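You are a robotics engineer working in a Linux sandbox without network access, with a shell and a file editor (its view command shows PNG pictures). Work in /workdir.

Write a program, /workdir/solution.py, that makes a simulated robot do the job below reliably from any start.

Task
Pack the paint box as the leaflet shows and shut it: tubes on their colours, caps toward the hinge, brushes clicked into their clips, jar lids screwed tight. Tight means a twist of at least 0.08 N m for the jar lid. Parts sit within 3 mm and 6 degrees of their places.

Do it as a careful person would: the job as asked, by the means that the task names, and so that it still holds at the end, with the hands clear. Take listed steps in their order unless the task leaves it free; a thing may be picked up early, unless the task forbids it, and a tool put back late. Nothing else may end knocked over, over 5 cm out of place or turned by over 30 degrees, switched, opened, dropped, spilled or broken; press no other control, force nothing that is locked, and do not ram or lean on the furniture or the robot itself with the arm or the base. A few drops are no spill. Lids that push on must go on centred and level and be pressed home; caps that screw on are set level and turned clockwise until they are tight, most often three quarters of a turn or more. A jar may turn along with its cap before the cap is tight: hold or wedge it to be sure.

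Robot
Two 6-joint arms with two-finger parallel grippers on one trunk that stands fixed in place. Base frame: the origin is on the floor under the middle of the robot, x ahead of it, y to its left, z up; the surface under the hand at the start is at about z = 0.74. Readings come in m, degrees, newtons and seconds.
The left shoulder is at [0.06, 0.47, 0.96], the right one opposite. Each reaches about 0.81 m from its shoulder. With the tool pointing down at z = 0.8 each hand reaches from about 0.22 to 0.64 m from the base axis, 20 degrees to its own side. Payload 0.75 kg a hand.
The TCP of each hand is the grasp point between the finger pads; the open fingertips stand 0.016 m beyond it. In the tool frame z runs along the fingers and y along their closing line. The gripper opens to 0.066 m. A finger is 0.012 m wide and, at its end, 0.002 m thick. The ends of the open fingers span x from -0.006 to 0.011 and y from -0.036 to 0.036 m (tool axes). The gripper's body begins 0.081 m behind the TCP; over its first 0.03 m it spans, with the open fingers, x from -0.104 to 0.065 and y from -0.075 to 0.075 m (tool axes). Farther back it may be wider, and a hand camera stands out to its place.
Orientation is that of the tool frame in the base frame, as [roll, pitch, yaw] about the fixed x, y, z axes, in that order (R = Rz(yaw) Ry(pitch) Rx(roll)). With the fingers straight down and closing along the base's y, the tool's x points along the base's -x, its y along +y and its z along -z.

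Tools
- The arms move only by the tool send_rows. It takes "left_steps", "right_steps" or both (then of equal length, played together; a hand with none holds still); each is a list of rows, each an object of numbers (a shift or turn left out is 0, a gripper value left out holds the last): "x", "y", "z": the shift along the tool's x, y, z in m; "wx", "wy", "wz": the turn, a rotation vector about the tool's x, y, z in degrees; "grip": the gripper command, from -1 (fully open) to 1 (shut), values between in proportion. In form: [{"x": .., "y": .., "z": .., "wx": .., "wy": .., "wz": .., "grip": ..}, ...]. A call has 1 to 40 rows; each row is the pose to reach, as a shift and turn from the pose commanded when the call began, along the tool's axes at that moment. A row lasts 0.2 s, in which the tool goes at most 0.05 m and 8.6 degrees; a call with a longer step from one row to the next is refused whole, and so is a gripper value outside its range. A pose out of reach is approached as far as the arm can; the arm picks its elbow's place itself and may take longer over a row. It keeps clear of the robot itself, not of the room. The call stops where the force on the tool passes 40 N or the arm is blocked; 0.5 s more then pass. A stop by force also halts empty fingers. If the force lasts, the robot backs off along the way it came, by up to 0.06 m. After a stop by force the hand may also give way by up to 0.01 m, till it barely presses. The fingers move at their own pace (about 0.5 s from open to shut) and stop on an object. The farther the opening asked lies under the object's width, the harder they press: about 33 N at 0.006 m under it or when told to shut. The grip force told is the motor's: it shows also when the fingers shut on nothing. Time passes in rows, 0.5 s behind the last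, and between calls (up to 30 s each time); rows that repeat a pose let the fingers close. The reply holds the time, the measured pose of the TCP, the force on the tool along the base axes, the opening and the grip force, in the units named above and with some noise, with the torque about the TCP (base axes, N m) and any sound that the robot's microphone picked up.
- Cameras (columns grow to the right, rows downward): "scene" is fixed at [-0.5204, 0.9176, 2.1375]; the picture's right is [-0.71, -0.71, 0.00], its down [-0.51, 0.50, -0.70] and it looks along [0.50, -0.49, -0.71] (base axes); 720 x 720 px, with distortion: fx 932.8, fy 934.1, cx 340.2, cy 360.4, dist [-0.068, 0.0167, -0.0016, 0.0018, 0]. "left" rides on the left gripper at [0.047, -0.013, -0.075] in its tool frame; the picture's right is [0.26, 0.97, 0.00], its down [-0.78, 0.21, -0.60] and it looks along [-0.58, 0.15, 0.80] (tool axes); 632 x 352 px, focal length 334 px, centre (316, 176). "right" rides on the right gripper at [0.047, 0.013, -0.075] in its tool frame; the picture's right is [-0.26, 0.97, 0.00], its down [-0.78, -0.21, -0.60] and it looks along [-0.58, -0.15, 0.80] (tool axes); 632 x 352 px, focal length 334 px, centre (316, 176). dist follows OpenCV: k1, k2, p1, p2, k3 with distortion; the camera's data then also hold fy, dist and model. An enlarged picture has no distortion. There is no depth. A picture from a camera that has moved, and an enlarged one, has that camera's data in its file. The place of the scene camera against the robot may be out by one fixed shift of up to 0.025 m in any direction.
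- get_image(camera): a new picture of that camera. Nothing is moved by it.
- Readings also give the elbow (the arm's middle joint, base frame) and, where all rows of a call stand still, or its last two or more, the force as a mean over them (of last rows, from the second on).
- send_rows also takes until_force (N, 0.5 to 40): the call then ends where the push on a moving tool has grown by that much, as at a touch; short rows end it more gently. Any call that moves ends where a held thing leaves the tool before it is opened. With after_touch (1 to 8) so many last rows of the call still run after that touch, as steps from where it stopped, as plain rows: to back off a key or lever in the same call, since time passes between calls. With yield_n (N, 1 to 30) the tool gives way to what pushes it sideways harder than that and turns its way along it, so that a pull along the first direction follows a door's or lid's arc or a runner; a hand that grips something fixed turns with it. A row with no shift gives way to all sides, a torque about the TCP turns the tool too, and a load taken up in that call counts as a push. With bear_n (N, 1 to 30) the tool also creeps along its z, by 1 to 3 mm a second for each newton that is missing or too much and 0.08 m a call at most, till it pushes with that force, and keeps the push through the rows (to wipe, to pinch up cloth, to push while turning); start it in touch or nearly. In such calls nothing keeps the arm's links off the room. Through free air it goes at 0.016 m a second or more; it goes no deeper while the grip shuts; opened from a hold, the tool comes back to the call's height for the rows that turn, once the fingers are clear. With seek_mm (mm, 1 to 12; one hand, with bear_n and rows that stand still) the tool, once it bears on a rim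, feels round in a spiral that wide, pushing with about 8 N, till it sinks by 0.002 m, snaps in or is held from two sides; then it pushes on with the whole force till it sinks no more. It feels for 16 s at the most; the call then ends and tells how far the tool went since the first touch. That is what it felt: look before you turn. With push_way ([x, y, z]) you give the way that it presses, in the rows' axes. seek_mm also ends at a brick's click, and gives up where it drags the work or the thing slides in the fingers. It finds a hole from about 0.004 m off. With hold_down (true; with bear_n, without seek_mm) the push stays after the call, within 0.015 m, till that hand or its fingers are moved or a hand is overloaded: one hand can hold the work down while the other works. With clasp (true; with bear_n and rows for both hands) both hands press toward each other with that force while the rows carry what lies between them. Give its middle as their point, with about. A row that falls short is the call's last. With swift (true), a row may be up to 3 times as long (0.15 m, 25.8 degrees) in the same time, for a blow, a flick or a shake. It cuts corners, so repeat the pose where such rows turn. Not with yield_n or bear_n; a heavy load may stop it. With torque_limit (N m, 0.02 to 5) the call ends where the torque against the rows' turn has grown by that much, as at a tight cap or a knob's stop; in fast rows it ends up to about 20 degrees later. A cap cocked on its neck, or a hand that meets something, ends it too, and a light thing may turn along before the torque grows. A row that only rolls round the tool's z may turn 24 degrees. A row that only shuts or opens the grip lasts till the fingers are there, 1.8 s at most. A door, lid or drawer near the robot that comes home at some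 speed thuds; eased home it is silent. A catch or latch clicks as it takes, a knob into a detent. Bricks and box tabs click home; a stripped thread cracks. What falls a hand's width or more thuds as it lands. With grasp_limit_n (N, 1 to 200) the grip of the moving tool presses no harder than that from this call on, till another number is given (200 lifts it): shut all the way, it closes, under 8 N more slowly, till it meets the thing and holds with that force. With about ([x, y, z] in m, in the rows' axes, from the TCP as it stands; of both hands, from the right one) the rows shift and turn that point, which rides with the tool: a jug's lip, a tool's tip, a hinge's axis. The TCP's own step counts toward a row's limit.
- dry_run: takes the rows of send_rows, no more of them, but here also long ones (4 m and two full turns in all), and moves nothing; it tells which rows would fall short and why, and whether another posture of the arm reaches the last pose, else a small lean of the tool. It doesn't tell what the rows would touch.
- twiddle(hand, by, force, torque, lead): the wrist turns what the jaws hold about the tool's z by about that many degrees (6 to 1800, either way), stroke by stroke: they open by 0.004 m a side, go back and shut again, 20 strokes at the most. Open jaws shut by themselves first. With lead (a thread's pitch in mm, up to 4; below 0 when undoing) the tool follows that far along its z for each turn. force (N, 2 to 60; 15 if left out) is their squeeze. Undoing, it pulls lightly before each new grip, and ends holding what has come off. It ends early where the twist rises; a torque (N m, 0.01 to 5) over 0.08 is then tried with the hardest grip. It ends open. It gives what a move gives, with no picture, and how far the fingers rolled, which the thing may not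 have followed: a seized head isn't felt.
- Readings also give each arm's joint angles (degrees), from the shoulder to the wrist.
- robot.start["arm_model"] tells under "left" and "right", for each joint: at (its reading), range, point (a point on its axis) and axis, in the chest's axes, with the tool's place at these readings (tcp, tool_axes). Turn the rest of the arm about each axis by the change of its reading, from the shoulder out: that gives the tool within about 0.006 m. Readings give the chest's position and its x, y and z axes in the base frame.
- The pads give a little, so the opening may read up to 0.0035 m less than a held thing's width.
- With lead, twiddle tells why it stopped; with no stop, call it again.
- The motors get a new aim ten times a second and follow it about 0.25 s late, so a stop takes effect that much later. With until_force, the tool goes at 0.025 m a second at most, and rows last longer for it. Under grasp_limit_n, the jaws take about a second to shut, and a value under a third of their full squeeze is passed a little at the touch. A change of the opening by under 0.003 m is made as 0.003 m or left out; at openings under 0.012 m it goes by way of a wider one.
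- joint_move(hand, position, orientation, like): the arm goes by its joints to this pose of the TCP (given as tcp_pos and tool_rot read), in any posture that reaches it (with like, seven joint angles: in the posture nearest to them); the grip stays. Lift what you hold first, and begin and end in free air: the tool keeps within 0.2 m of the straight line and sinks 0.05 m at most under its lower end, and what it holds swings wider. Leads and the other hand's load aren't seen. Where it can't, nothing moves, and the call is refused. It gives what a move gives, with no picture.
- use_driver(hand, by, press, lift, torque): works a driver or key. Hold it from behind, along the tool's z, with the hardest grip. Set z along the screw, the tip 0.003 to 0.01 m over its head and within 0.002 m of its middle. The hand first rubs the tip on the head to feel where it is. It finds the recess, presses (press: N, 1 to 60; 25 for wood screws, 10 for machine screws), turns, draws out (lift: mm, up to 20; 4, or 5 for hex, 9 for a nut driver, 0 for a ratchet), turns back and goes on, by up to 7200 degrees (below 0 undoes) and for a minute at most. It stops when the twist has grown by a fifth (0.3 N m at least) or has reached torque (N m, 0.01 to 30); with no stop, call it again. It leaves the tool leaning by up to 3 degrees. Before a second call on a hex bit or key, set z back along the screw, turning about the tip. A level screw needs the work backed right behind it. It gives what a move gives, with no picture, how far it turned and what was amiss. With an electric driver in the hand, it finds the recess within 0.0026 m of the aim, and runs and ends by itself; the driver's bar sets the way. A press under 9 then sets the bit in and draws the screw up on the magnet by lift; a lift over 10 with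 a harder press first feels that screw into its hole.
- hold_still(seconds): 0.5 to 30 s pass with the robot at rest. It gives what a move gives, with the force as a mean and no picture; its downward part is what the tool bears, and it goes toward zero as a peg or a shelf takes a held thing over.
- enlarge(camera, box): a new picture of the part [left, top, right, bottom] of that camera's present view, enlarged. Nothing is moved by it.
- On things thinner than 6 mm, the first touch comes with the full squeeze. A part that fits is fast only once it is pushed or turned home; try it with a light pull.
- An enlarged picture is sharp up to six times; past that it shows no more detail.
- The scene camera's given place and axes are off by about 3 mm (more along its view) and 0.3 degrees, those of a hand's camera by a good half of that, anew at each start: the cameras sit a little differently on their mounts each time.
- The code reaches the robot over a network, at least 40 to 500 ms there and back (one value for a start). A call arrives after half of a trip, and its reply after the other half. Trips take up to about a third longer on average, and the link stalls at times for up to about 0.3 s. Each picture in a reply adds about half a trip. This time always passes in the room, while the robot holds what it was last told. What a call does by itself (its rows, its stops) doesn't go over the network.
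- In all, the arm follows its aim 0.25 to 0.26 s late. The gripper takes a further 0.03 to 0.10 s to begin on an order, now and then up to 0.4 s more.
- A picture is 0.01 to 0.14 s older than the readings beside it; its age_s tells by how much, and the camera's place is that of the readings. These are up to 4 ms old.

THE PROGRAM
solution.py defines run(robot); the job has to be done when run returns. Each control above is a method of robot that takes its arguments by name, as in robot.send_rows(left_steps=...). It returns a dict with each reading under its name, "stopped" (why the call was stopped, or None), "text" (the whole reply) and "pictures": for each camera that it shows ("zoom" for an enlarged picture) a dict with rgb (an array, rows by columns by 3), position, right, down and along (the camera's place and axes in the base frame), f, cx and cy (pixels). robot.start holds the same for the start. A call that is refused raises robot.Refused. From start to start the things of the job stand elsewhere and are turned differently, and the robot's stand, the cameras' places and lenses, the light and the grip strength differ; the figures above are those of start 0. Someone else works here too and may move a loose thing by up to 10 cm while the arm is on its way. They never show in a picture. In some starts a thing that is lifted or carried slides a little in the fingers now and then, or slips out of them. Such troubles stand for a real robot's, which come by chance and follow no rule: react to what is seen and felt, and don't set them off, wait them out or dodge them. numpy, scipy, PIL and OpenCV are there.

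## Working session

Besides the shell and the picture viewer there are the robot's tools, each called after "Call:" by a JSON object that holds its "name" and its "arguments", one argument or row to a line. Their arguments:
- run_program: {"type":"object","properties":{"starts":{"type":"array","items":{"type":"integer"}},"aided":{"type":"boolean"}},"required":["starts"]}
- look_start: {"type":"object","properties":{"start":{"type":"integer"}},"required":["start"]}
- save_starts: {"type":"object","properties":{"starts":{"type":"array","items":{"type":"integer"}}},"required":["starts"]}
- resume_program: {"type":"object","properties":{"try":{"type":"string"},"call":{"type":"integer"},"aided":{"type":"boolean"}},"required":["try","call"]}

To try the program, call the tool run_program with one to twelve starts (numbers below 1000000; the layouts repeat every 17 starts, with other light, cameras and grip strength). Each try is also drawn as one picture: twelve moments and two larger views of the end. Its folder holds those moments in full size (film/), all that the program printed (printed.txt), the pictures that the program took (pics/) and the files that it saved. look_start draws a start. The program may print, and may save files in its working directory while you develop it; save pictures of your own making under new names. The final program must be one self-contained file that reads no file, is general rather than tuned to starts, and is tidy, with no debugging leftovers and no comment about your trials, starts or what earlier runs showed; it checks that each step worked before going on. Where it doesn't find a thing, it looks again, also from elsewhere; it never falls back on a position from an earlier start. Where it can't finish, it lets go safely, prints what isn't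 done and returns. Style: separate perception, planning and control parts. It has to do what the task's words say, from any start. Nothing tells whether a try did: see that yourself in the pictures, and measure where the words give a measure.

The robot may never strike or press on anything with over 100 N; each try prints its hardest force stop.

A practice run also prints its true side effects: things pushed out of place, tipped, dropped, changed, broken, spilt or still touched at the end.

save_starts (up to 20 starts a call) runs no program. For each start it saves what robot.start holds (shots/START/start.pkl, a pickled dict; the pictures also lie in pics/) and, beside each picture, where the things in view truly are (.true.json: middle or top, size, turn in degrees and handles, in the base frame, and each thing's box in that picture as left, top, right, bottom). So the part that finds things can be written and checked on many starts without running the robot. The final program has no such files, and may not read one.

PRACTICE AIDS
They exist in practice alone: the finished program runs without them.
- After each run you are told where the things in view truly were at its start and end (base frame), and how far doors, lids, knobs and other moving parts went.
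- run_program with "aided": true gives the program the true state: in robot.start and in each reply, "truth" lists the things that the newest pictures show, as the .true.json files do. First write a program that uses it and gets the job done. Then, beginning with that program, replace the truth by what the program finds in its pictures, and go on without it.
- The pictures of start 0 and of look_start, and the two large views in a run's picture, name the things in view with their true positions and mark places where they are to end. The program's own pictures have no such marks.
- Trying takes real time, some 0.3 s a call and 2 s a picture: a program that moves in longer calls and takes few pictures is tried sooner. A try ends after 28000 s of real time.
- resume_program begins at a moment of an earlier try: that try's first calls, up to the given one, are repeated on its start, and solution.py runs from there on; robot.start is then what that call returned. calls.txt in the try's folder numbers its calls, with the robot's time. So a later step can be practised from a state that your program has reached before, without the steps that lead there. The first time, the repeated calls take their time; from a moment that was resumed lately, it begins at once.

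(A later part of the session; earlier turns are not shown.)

```bash
cd /workdir && ls && ls src dev runs | head -150 && wc -l src/*.py
```

```text
dev
pics
runs
shots
solution.py
src
start0
tmp
dev:
base.py
dbg.py
e1.py
e2.py
e3.py
e4.py
e5.py
e6.py
ed.py
fingerfit.py
fitbox.py
kfit.py
lagfit.py
lay.py
lib0.py
meas.py
mk.sh
mont.py
p1.py
p2.py
p3.py
p4.py
pics.py
plot.py
plotlay.py
r0.py
r1.py
r2.py
r3.py
replay.py
res.py
seg.sh
show.py
sum.py
t1.py
t10.py
t11.py
t12.py
t13.py
t14.py
t15.py
t16.py
t17.py
t18.py
t19.py
t2.py
t20.py
t21.py
t22.py
t3.py
t4.py
t5.py
t6.py
t7.py
t8.py
t9.py
t_search.py
util.py
x1.py
x2.py
x3.py
x4.py
x5.py
x_arm.py
x_plan.py

runs:
002_start1
003_start13
004_start1
004_start13
004_start4
004_start8
005_start12
006_start1
007_start13
008_start13
009_start13
010_start12
011_start13
011_start3
011_start9
012_start12
013_start12
014_start12
015_start12
016_start12
017_start12
018_start12
019_start12
019_start6
020_start12
020_start6
021_start12
022_start12
023_start12
024_start12
025_start12
026_start12
027_start12
028_start12
029_start0
029_start12
030_start0
031_start0
031_start12
032_start0
032_start12
033_start11
033_start3
033_start5
033_start6
034_start3
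035_start3
036_start3

src:
00_geometry.py
10_shapes.py
20_vision.py
25_things.py
30_world.py
40_plan.py
45_ways.py
50_control.py
60_job.py
   177 src/00_geometry.py
   189 src/10_shapes.py
   282 src/20_vision.py
   138 src/25_things.py
   497 src/30_world.py
   134 src/40_plan.py
   397 src/45_ways.py
   243 src/50_control.py
   528 src/60_job.py
  2585 total
```

```bash
cd /workdir && cat src/60_job.py
```

```text
# ======================================================================================
# The job
# ======================================================================================

PARKED = {"left": np.array([30.0, -22, 112, 0, 90, 0]), "right": np.array([-30.0, -22, 112, 0, 90, 0])}
TWIST = 0.15
NUDGES = ((0, 0),) * 3 + ((1, 0), (-1, 0), (0, 0.9), (0, -0.9), (0, 0), (1.8, 0), (-1.8, 0), (0, 1.6), (0, -1.6))


class Worker:
    """Getting about and looking round."""

    def __init__(self, robot):
        self.link, self.world = Link(robot), World()
        self.calibration = self.world.calibration
        self.eyes = Eyes(self.link, self.world)
        self.arms = {side: Arm(self.link, side, self.calibration) for side in SIDES}

    def travel(self, arm, tool, opening=None):
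        """Takes an arm by a free way to a true pose, with the other arm out of the way."""
        other = self.arms[SIDES[arm.side == "left"]]
        if other.joints[0] * OUTWARD[other.side] < -8 and abs(tool[1, 3]) < 400:
            self.park(other)
        hand = hand_balls(max(arm.opening, opening or 0))
        if arm.load is not None:
            hand, opening = with_load(hand, arm.load, arm.held), None
        way = route(arm.side, joints_at(arm.side, arm.tool), joints_at(arm.side, tool), hand, solids_of(self.world, arm.load))
        arm.follow([self.calibration.joints(arm.side, tool_at(arm.side, joints)) for joints in way], opening)

    def park(self, arm):
        if np.abs(arm.joints - PARKED[arm.side]).max() > 6:
            self.travel(arm, tool_at(arm.side, PARKED[arm.side]))

    def look_at(self, points, distance, sides=SIDES, used=None):
        """A view of the points by the hand that sees them best, from elsewhere than the views used so far."""
        used = {side: [] for side in SIDES} if used is None else used
        solids = solids_of(self.world)
        options = [(*viewpoint(side, self.eyes.masks[side], points, distance, self.arms[side].joints, self.world, solids,
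                               used[side]), side) for side in sides]
        tool, _, side = max(options, key=lambda option: option[1])
        if tool is None:
            raise Trouble("no hand can look there")
        used[side].append(joints_at(side, tool))
        self.travel(self.arms[side], tool, WIDE)
        return self.eyes.hand_view(side)

    def box_points(self):
        return apply(self.world.box.pose, grid((-140, -70, 0, 70, 140), (-100, -50, 0, 50, 100), (20,)))

    def get_ready(self):
        """Lifts the hands clear, finds the box, and calibrates each hand on its fingers and on the box."""
        for arm in self.arms.values():
            arm.set_aim()
            raised, parked = arm.joints - (0, 18, 0, 0, 0, 0), PARKED[arm.side]
            arm.follow([raised, np.r_[raised[0], parked[1:5] - (0, 8, 0, 0), raised[5]], parked], WIDE)
        self.eyes.find_box()
        for side in SIDES:
            used, sights, mounted = {side: []}, 0, self.eyes.calibrate_mount(side)
            for distance in (380, 340, 300, 360, 260, 320, 380):
                view = self.look_at(self.box_points(), distance, [side], used)
                if not mounted:
                    mounted = self.eyes.calibrate_mount(side)
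                    continue
                if self.eyes.see_box(view):
                    sights += 1
                    self.eyes.see_bare_table(view)
                if sights == 4:
                    break
            if sights < 2:
                raise Trouble(f"the {side} hand doesn't find the box")
            self.park(self.arms[side])
            self.eyes.find_box()

    def survey(self, wanted, views=8):
        """Looks over the table with the fixed camera, then with the hands at what is least seen,
        till the wanted things are found and little is unseen."""
        world, used = self.world, {side: [] for side in SIDES}
        world.unseen = world.on_table(CELLS).astype(float)
        for thing in world.known():
            world.put(thing, thing.pose, thing.doubt)
        for arm in self.arms.values():
            self.park(arm)
        for y in (290, -290):
            self.eyes.take_stock(self.eyes.scene_view((480, y), 330))
        for _ in range(views):
            world.unseen[footprint_distance(BOX, world.box.pose, CELLS) < 0] = 0
            need = ndimage.gaussian_filter(world.unseen, 60 / CELL, mode="constant")
            if need.max() < 0.3 and all(thing.doubt < 15 for thing in wanted):
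                return
            side = min(SIDES, key=lambda s: self.arms[s].joints[0] * OUTWARD[s])
            near = need * np.where(CELLS[..., 1] * OUTWARD[side] > 0, 1.6, 1)
            middle = CELLS[np.unravel_index(near.argmax(), need.shape)]
            apart = norm(CELLS - middle)
            cells = CELLS[(apart < 190) & (world.unseen >= 0.25 * world.unseen[apart < 90].max())]
            world.unseen[apart < 90] *= 0.4
            points = at_level(cells[::len(cells) // 60 + 1], TABLE)
            self.eyes.take_stock(self.look_at(points, 380, [SIDES[int(middle[1] < 0)]], used))

    def locate(self, thing):
        """Makes sure of a thing's place: by looks at where it was, then into the box, then all over the table."""
        world, eyes, used = self.world, self.eyes, {side: [] for side in SIDES}
        for spread, distance in ((1, 250), (2.5, 360), (None, 300), (0, 0), (None, 280), (1, 280), (1.5, 320)):
            spot = thing.last if thing.pose is None else thing.pose
            if thing.doubt < (15 if thing.in_box is None else 8):
                return
            if spread == 0:
                self.survey([thing])
            elif spot is not None:
                in_box = spread is None and thing.pose is None
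                points = self.box_points() if in_box else spot[:3, 3] + (spread or 1) * grid(*[(-50, 0, 50)] * 2, (0,))
                view = self.look_at(points, distance, used=used)
                box_shows = eyes.see_box(view)
                if thing.pose is None or not eyes.see(view, thing):
                    world.put(thing, None)
                    if not eyes.seek(view, thing) and box_shows:
                        eyes.seek_in_box(view, thing)
        if thing.pose is None:
            raise Trouble(f"the {thing} is not to be found")

    def hover(self, arm, tool, opening=None):
        """Takes an arm to a pose given in the box's frame, and follows if the box is moved meanwhile."""
        for _ in range(3):
            self.travel(arm, self.world.box.pose @ tool, opening)
            before = self.world.box.pose
            if not self.eyes.find_box():
                return
            if not is_near(before, self.world.box.pose, 12, 4):
                break
        raise Trouble("the box has been moved")

    def fix_box(self):
        """Takes a good look at the box after it has been moved."""
        used = {side: [] for side in SIDES}
        if not any(self.eyes.see_box(self.look_at(self.box_points(), far, used=used)) for far in (320, 360, 280)):
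            raise Trouble("no hand finds the box")


class Handler(Worker):
    """Taking things, putting them down, and moving the box."""

    def first_within_reach(self, ways, skip=0):
        """The first of the ways, after so many, for which the robot's own body leaves room."""
        ways = list(itertools.islice(ways, skip + 1)) if skip else ways
        for way in itertools.islice(reversed(ways) if skip else ways, 10):
            tool = way.thing.pose @ way.grasp.tool
            if tool[0, 3] > 295 or self.arms[way.side].can_reach(tool):
                return way
        return None

    def come_in(self, arm, thing, grasp, frame_of=lambda world, thing: thing.pose):
        """Brings the open fingers round a thing, by two looks."""
        planned = thing.pose
        self.travel(arm, backed(frame_of(self.world, thing) @ grasp.tool, BACK), grasp.opening)
        for back in (28, 0):
            view = self.eyes.hand_view(arm.side)
            if thing.in_box is not None:
                self.eyes.see_box(view)
            if not self.eyes.see(view, thing):
                self.world.put(thing, None)
                raise Trouble(f"the {thing} is not where it was")
            if not is_near(planned, thing.pose, 15, 12):
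                raise Trouble(f"the {thing} lies otherwise than planned")
            arm.settle(backed(frame_of(self.world, thing) @ grasp.tool, back), within=1.2)

    def take(self, way):
        """Grips a thing and lifts it."""
        arm, thing, grasp, manner = self.arms[way.side], way.thing, way.grasp, MANNERS[way.thing.kind]
        self.come_in(arm, thing, grasp)
        arm.load, arm.held, arm.width, arm.origin = thing, inverse(grasp.tool), grasp.width, thing.pose
        self.world.put_in_hand(thing, thing.pose)
        arm.grip(0, manner.force)
        off = apply(inverse(arm.tool) @ thing.pose, manner.point) - apply(arm.held, manner.point)
        arm.held = shifted(arm.held, off * (1, 0, 1))
        if arm.holds:
            arm.move(shifted(arm.tool, Z * LIFT), step=14)
        if not arm.holds:
            raise Trouble(f"the {thing} is not in the hand")

    def look_past_load(self, arm, at_box=True):
        """Checks how the thing sits in the fingers, and gives the box's pose as this hand sees it."""
        if not arm.holds:
            raise Trouble(f"the {arm.load} has left the hand")
        self.world.put_in_hand(arm.load, arm.tool @ arm.held)
        view = self.eyes.hand_view(arm.side)
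        box = view.box if at_box and self.eyes.see_box(view) else self.world.box.pose
        held = self.eyes.see_held(view, arm.load, arm.held)
        if held is not None:
            arm.held = held
        return box

    def let_go(self, arm):
        """Opens a little and gives the thing that was held."""
        thing, frame = arm.load, arm.tool @ arm.held
        arm.release(MANNERS[thing.kind].parting)
        arm.load = None
        self.world.put(thing, frame, 7)
        return thing

    def draw_back(self, arm, thing):
        """Takes the hand clear and looks where the thing has come to lie."""
        arm.move(backed(arm.tool, 22), step=8)
        arm.move(backed(arm.tool, BACK - 22), opening=min(WIDE, arm.opening + 24))
        view = self.eyes.hand_view(arm.side)
        if thing.in_box is not None:
            self.eyes.see_box(view)
        if not self.eyes.see(view, thing):
            thing.doubt = 15

    def set_down(self, arm, goal):
        self.travel(arm, shifted(goal @ inverse(arm.held), Z * HOVER))
        self.look_past_load(arm, at_box=False)
        tool = goal @ inverse(arm.held)
        arm.move(shifted(tool, Z * 10))
        arm.move(tool, step=5, free=False)
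        self.draw_back(arm, self.let_go(arm))

    def set_aside(self, thing, box_poses, skip=0):
        way = self.first_within_reach(ways_aside(self.world, thing, box_poses), skip)
        if way is None:
            raise Trouble(f"there is no way to move the {thing}")
        goal = shifted(way.goal, Z * 4 * is_cocked(thing))
        self.take(way)
        self.set_down(self.arms[way.side], goal)

    def bring_box(self):
        """Clears the box's way and draws it, hold by hold, to where both hands can work in it."""
        for _ in range(16):
            if is_handy(self.world):
                return
            way, path, in_way = plan_drag(self.world)
            if in_way:
                self.locate(in_way[0])
                self.set_aside(in_way[0], path)
            else:
                self.drag(way)
                self.fix_box()
        raise Trouble("the box doesn't come to hand")

    def drag(self, way):
        arm, grasp, world = self.arms[way.side], way.grasp, self.world
        self.travel(arm, backed(world.box.pose @ grasp.tool, BACK), grasp.opening)
        for back in (28, 0):
            if self.eyes.find_box():
                return
            self.eyes.see_box(self.eyes.hand_view(arm.side))
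            arm.settle(backed(world.box.pose @ grasp.tool, back), within=1.2)
        arm.grip(0, 200)
        if abs(arm.opening - grasp.width) > 5:
            raise Trouble("the hand has missed the box")
        tips = apply(grasp.tool, PAD)
        for goal in way.goal + way.goal[-1:] * 3:
            slip = inverse(world.box.pose) @ arm.tool @ inverse(grasp.tool)
            spot, twist = apply(slip, tips), yaw_of(slip)
            tool = goal @ level_pose(*spot[:2], tips[2], twist) @ pose(-tips) @ grasp.tool
            arrived = goal is way.goal[-1] and is_near(world.box.pose, goal, 6, 2.5)
            if arrived or abs(twist) > 36 or norm(spot - tips) > 18 or joint_room(joints_at(arm.side, tool)) < 0:
                break
            arm.move(tool, step=14, free=False)
            guess = arm.tool @ inverse(tool) @ goal
            self.eyes.find_box(levelled(guess, TABLE))
        slip = inverse(world.box.pose) @ arm.tool @ inverse(grasp.tool)
        tool = world.box.pose @ pose((*(apply(slip, tips) - tips)[:2], 0)) @ grasp.tool
        arm.move(tool, step=10, free=False)
        arm.grip(grasp.opening)
        arm.move(backed(arm.tool, BACK), step=14)
        self.eyes.find_box()

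    def withdraw(self, arm):
        """Takes a hand out from among the things, along its axis or upward, whichever the joints allow."""
        if arm.load is None:
            arm.grip(min(WIDE, arm.opening + 8))
        tools = [backed(arm.tool, LIFT), shifted(arm.tool, Z * 40)][arm.load is not None:]
        tools = [tool for tool in tools if joint_room(joints_at(arm.side, tool)) > -3]
        if tools:
            arm.move(tools[0], step=10, free=False)
        else:
            arm.follow([np.clip(arm.joints - (0, 6, 0, 0, 0, 0), JOINT_LOW, JOINT_HIGH)], step=15, free=False)

    def recover(self):
        """After trouble: draws the hands back, and puts down what they still hold."""
        for arm in self.arms.values():
            if arm.load is not None and not arm.holds:
                self.world.put_in_hand(arm.load, arm.tool @ arm.held)
                self.world.put(arm.load, None)
                arm.load = None
            if solids_of(self.world, arm.load).clearance(arm_balls(arm.side, arm.joints, hand_balls(arm.opening))) < 25:
                self.withdraw(arm)
            arm.set_aim()
        self.eyes.find_box()
        for arm in self.arms.values():
            if arm.load is not None:
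                self.set_down(arm, self.place_for_load(arm))

    def place_for_load(self, arm):
        """Where the held thing came from, if that was outside the box and is still free; else a free spot."""
        world, thing = self.world, arm.load
        if footprint_distance(OPEN_BOX, world.box.pose, apply(arm.origin, thing.shape.corners)[:, :2]).min() > 5:
            return arm.origin
        grasp = Grasp(inverse(arm.held), arm.width, arm.width, 0)
        way = next(ways_aside(world, thing, [world.box.pose], [(arm.side, grasp)]), None)
        return free_poses(world, thing, [arm.side], [world.box.pose])[0] if way is None else way.goal


class Packer(Handler):
    """The steps of the leaflet."""

    def attempt(self, step, *arguments, tries=6):
        """Repeats a step, with a recovery after each trouble, till it tells that it has worked."""
        for count in range(tries):
            try:
                if any(arm.load for arm in self.arms.values()):
                    self.recover()
                if step(*arguments, count):
                    return True
            except Trouble as trouble:
                print(f"Trying anew: {trouble}.")
                for _ in range(3):
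                    with contextlib.suppress(Trouble):
                        self.recover()
                        break
        return False

    def pack(self, thing, count):
        """Takes a thing to its seat, by way of a better spot on the table if no grasp suits both ends."""
        self.bring_box()
        self.locate(thing)
        if thing.kind == "brush" or not in_seat(thing):
            way = None if is_cocked(thing) else self.first_within_reach(ways_to_seat(self.world, thing), count // 2)
            if way is None:
                self.set_aside(thing, [self.world.box.pose], count // 2)
                return False
            self.take(way)
            self.insert(self.arms[way.side], way.goal)
        if thing.kind != "brush":
            thing.packed = in_seat(thing) or not self.unseated([thing], 2)
        return thing.packed

    def insert(self, arm, seat):
        """Lines the held thing up over its seat by looks, lowers it in, and lets go. A brush has to click."""
        thing, manner, clicked = arm.load, MANNERS[arm.load.kind], Listener(self.link, "snap")
        lower = functools.partial(self.press_on, heights=[]) if thing.kind == "lid" else self.lower
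        self.hover(arm, shifted(seat @ inverse(arm.held), Z * HOVER))
        for count, nudge in enumerate(NUDGES):
            for height in (manner.entry + 7, manner.entry)[count > 0:]:
                tool = self.look_past_load(arm) @ seat @ inverse(arm.held)
                tool = shifted(tool, tool[:3, :2] @ nudge * (1, 1, 0))
                arm.settle(shifted(tool, Z * height))
            if lower(arm, tool):
                break
            self.calibration.loosen_box(1, 0.3)
            arm.move(shifted(tool, Z * (manner.entry + 7)), step=8)
        else:
            raise Trouble(f"the {thing} doesn't go in")
        self.let_go(arm).placings += 1
        if thing.kind == "brush":
            try:
                self.click_in(arm, thing, clicked)
            finally:
                thing.packed = clicked()
        self.draw_back(arm, thing)

    def lower(self, arm, tool):
        """Whether the held thing goes down into its seat. It is tried gently first, as it may meet a rim."""
        kind, tool = arm.load.kind, shifted(tool, Z * drop_height(arm.load, tool, arm.width))
        probe, highest = {"tube": (0, 3), "brush": (0, 2.8)}.get(kind, (7.5, 9.4))
        arm.move(shifted(tool, Z * probe), step=4, free=False)
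        if arm.height_over(tool) > highest:
            return False
        if kind == "tube":
            arm.settle(tool, within=1.1, tries=2)
        if probe:
            arm.move(tool, step=3, free=False)
        return True

    def press_on(self, arm, tool, heights):
        """Whether the held lid sinks over its jar's neck under a light push, lower than where the rim has stopped it
        before. If that is in doubt, it is turned back as it rises, so that the thread can't lift the jar."""
        arm.move(shifted(tool, -Z * 3), step=4, free=False)
        heights.append(arm.height_over(tool))
        if heights[-1] < max(0.2, min(max(heights), 4) - 2.2):
            arm.lean(0)
            return True
        if heights[-1] < 1.5:
            middle = (tool @ arm.held)[:3, 3]
            arm.move(*(level_pose(*middle + Z * up, angle) @ pose(-middle) @ tool for up, angle in ((2, 2), (3, 28))),
                     free=False)
        return False

    def click_in(self, arm, brush, clicked):
        """Presses a brush that lies in its clips with the tips of the nearly shut fingers."""
        if clicked():
            return
        radius = BRUSH_RADIUS[brush.colour]
        touch = shifted(arm.tool, apply(self.world.box.pose @ brush.seat, Z * radius) - apply(arm.tool, PAD))
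        arm.move(backed(arm.tool, 16), step=8)
        arm.grip(radius - 0.3)
        arm.settle(shifted(touch, Z * 7), within=1.0)
        arm.move(shifted(touch, -Z * 1.5), step=4, free=False)
        arm.press((6, 12, 18, 24, 30), lambda: clicked() or not is_near(arm.tool, touch, 6, 8))
        arm.move(shifted(arm.tool, Z * 12), step=6, free=False, expect_stop=True)

    def unseated(self, parts, looks):
        """Those of the parts that aren't seen in their seats in so many good looks; their poses are in doubt then."""
        used = {side: [] for side in SIDES}
        for _ in range(looks):
            if parts:
                points = [apply(self.world.box.pose @ part.seat, part.shape.half * grid((-1, 1), (-1, 1), (1,)))
                          for part in parts]
                view = self.look_at(np.concatenate(points), 200 if len(parts) == 1 else 250, used=used)
                if self.eyes.see_box(view):
                    parts = [part for part in parts if not self.eyes.finds_seated(view, part)]
        for part in parts:
            part.packed, part.tight, part.doubt = False, False, 15
        return parts

    def screw(self, lid, count):
        """Turns a lid on its jar, stroke by stroke, till it is down and takes the twist."""
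        if count and self.unseated([lid], 3) and not self.pack(lid, count):
            return False
        for _ in range(6):
            side, grasp = plan_screwing(self.world, lid)
            arm = self.arms[side]
            self.come_in(arm, lid, grasp, over_jar)
            if not in_seat(lid):
                raise Trouble("the lid is cocked")
            force, stride = (9, 80) if lid.strokes < 2 else (13, 26)
            arm.grip(0, force)
            if abs(arm.opening - grasp.width) > 4:
                raise Trouble("the hand has missed the lid")
            first_spin, lid.strokes = arm.joints[5], lid.strokes + 1
            resisted = arm.twist(LAST_SPIN, TWIST, stride)
            sunk = Z * THREAD_PITCH * (first_spin - arm.joints[5]) / 360
            self.world.put(lid, shifted(over_jar(self.world, lid), sunk), 5)
            arm.release(9)
            arm.move(backed(arm.tool, 45), step=10, free=False)
            arm.set_aim()
            if resisted:
                view = self.eyes.hand_view(side)
                lid.tight = self.eyes.see_box(view) and self.eyes.is_down(view, lid)
                if lid.tight:
                    break
        return lid.tight

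    def inspect(self, count):
        """Looks into the box once more; what isn't seen in its seat counts as not packed."""
        world = self.world
        self.eyes.find_box()
        open_jars = [jar for jar, lid in zip(world.jars, world.lids) if not lid.packed]
        self.unseated([part for part in world.tubes + [world.tin] + open_jars + world.lids if part.packed], 4)
        return True

    def shut(self, count):
        """Eases the box's lid down by its edge and presses it home."""
        self.eyes.see_cover()
        if self.world.cover:
            self.bring_box()
            self.fix_box()
            self.ease_down(*plan_shutting(self.world))
            self.eyes.see_cover()
        if self.world.cover:
            return False
        self.eyes.find_box()
        side, tool = plan_press(self.world)
        arm = self.arms[side]
        tool = inverse(self.world.box.pose) @ tool
        self.hover(arm, backed(tool, 40), 0)
        tool = self.world.box.pose @ tool
        arm.move(tool, step=8, free=False)
        arm.press((8, 16, 25), Listener(self.link, "click"))
        arm.move(backed(tool, BACK), free=False)
        return True

    def ease_down(self, side, choice):
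        arm, tools = self.arms[side], shutting_tools(np.eye(4), *choice)
        self.hover(arm, tools[0], SHUTTING[0][2])
        for tool, (angle, _, opening, _) in zip(tools[1:], SHUTTING[1:]):
            arm.move(self.world.box.pose @ tool, opening=opening, step=14, free=angle == COVER_OPEN)

    def do_job(self):
        """Goes through the leaflet, and gives the list of what is left undone."""
        world = self.world
        if not self.attempt(self.begin, tries=3):
            return ["the box was not found, so nothing is packed"]
        for _ in range(2):
            for group in (world.tubes, world.brushes, [world.tin] + world.jars, world.lids):
                for part in group * 2:
                    if not part.packed:
                        self.attempt(self.pack, part, tries=4)
                    if part.kind == "lid" and part.packed and not part.tight:
                        self.attempt(self.screw, part, tries=3)
            self.attempt(self.inspect, tries=2)
            undone = [f"the {part} is not in its place" for part in world.parts if not part.packed]
            undone += ["a jar lid is not tight" for lid in world.lids if not lid.tight]
            if not undone:
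                return [] if self.attempt(self.shut, tries=4) else ["the box is not shut"]
        return undone + ["the box is not shut"]

    def begin(self, count):
        self.get_ready()
        self.survey(self.world.parts)
        return True

    def stand_down(self):
        """Lets go of what the hands still hold and takes them clear."""
        if any(arm.load for arm in self.arms.values()):
            with contextlib.suppress(Trouble):
                self.recover()
        for arm in self.arms.values():
            with contextlib.suppress(Trouble):
                self.park(arm)


class Listener:
    """Tells whether a sound has come since it began to listen."""

    def __init__(self, link, word):
        self.sounds, self.first, self.word = link.sounds, len(link.sounds), word

    def __call__(self):
        return any(self.word in sound for sound in self.sounds[self.first:])


def run(robot):
    packer = Packer(robot)
    undone = packer.do_job()
    packer.stand_down()
    print("Not done: " + "; ".join(undone) + "." if undone else "The paint box is packed and shut.")
```

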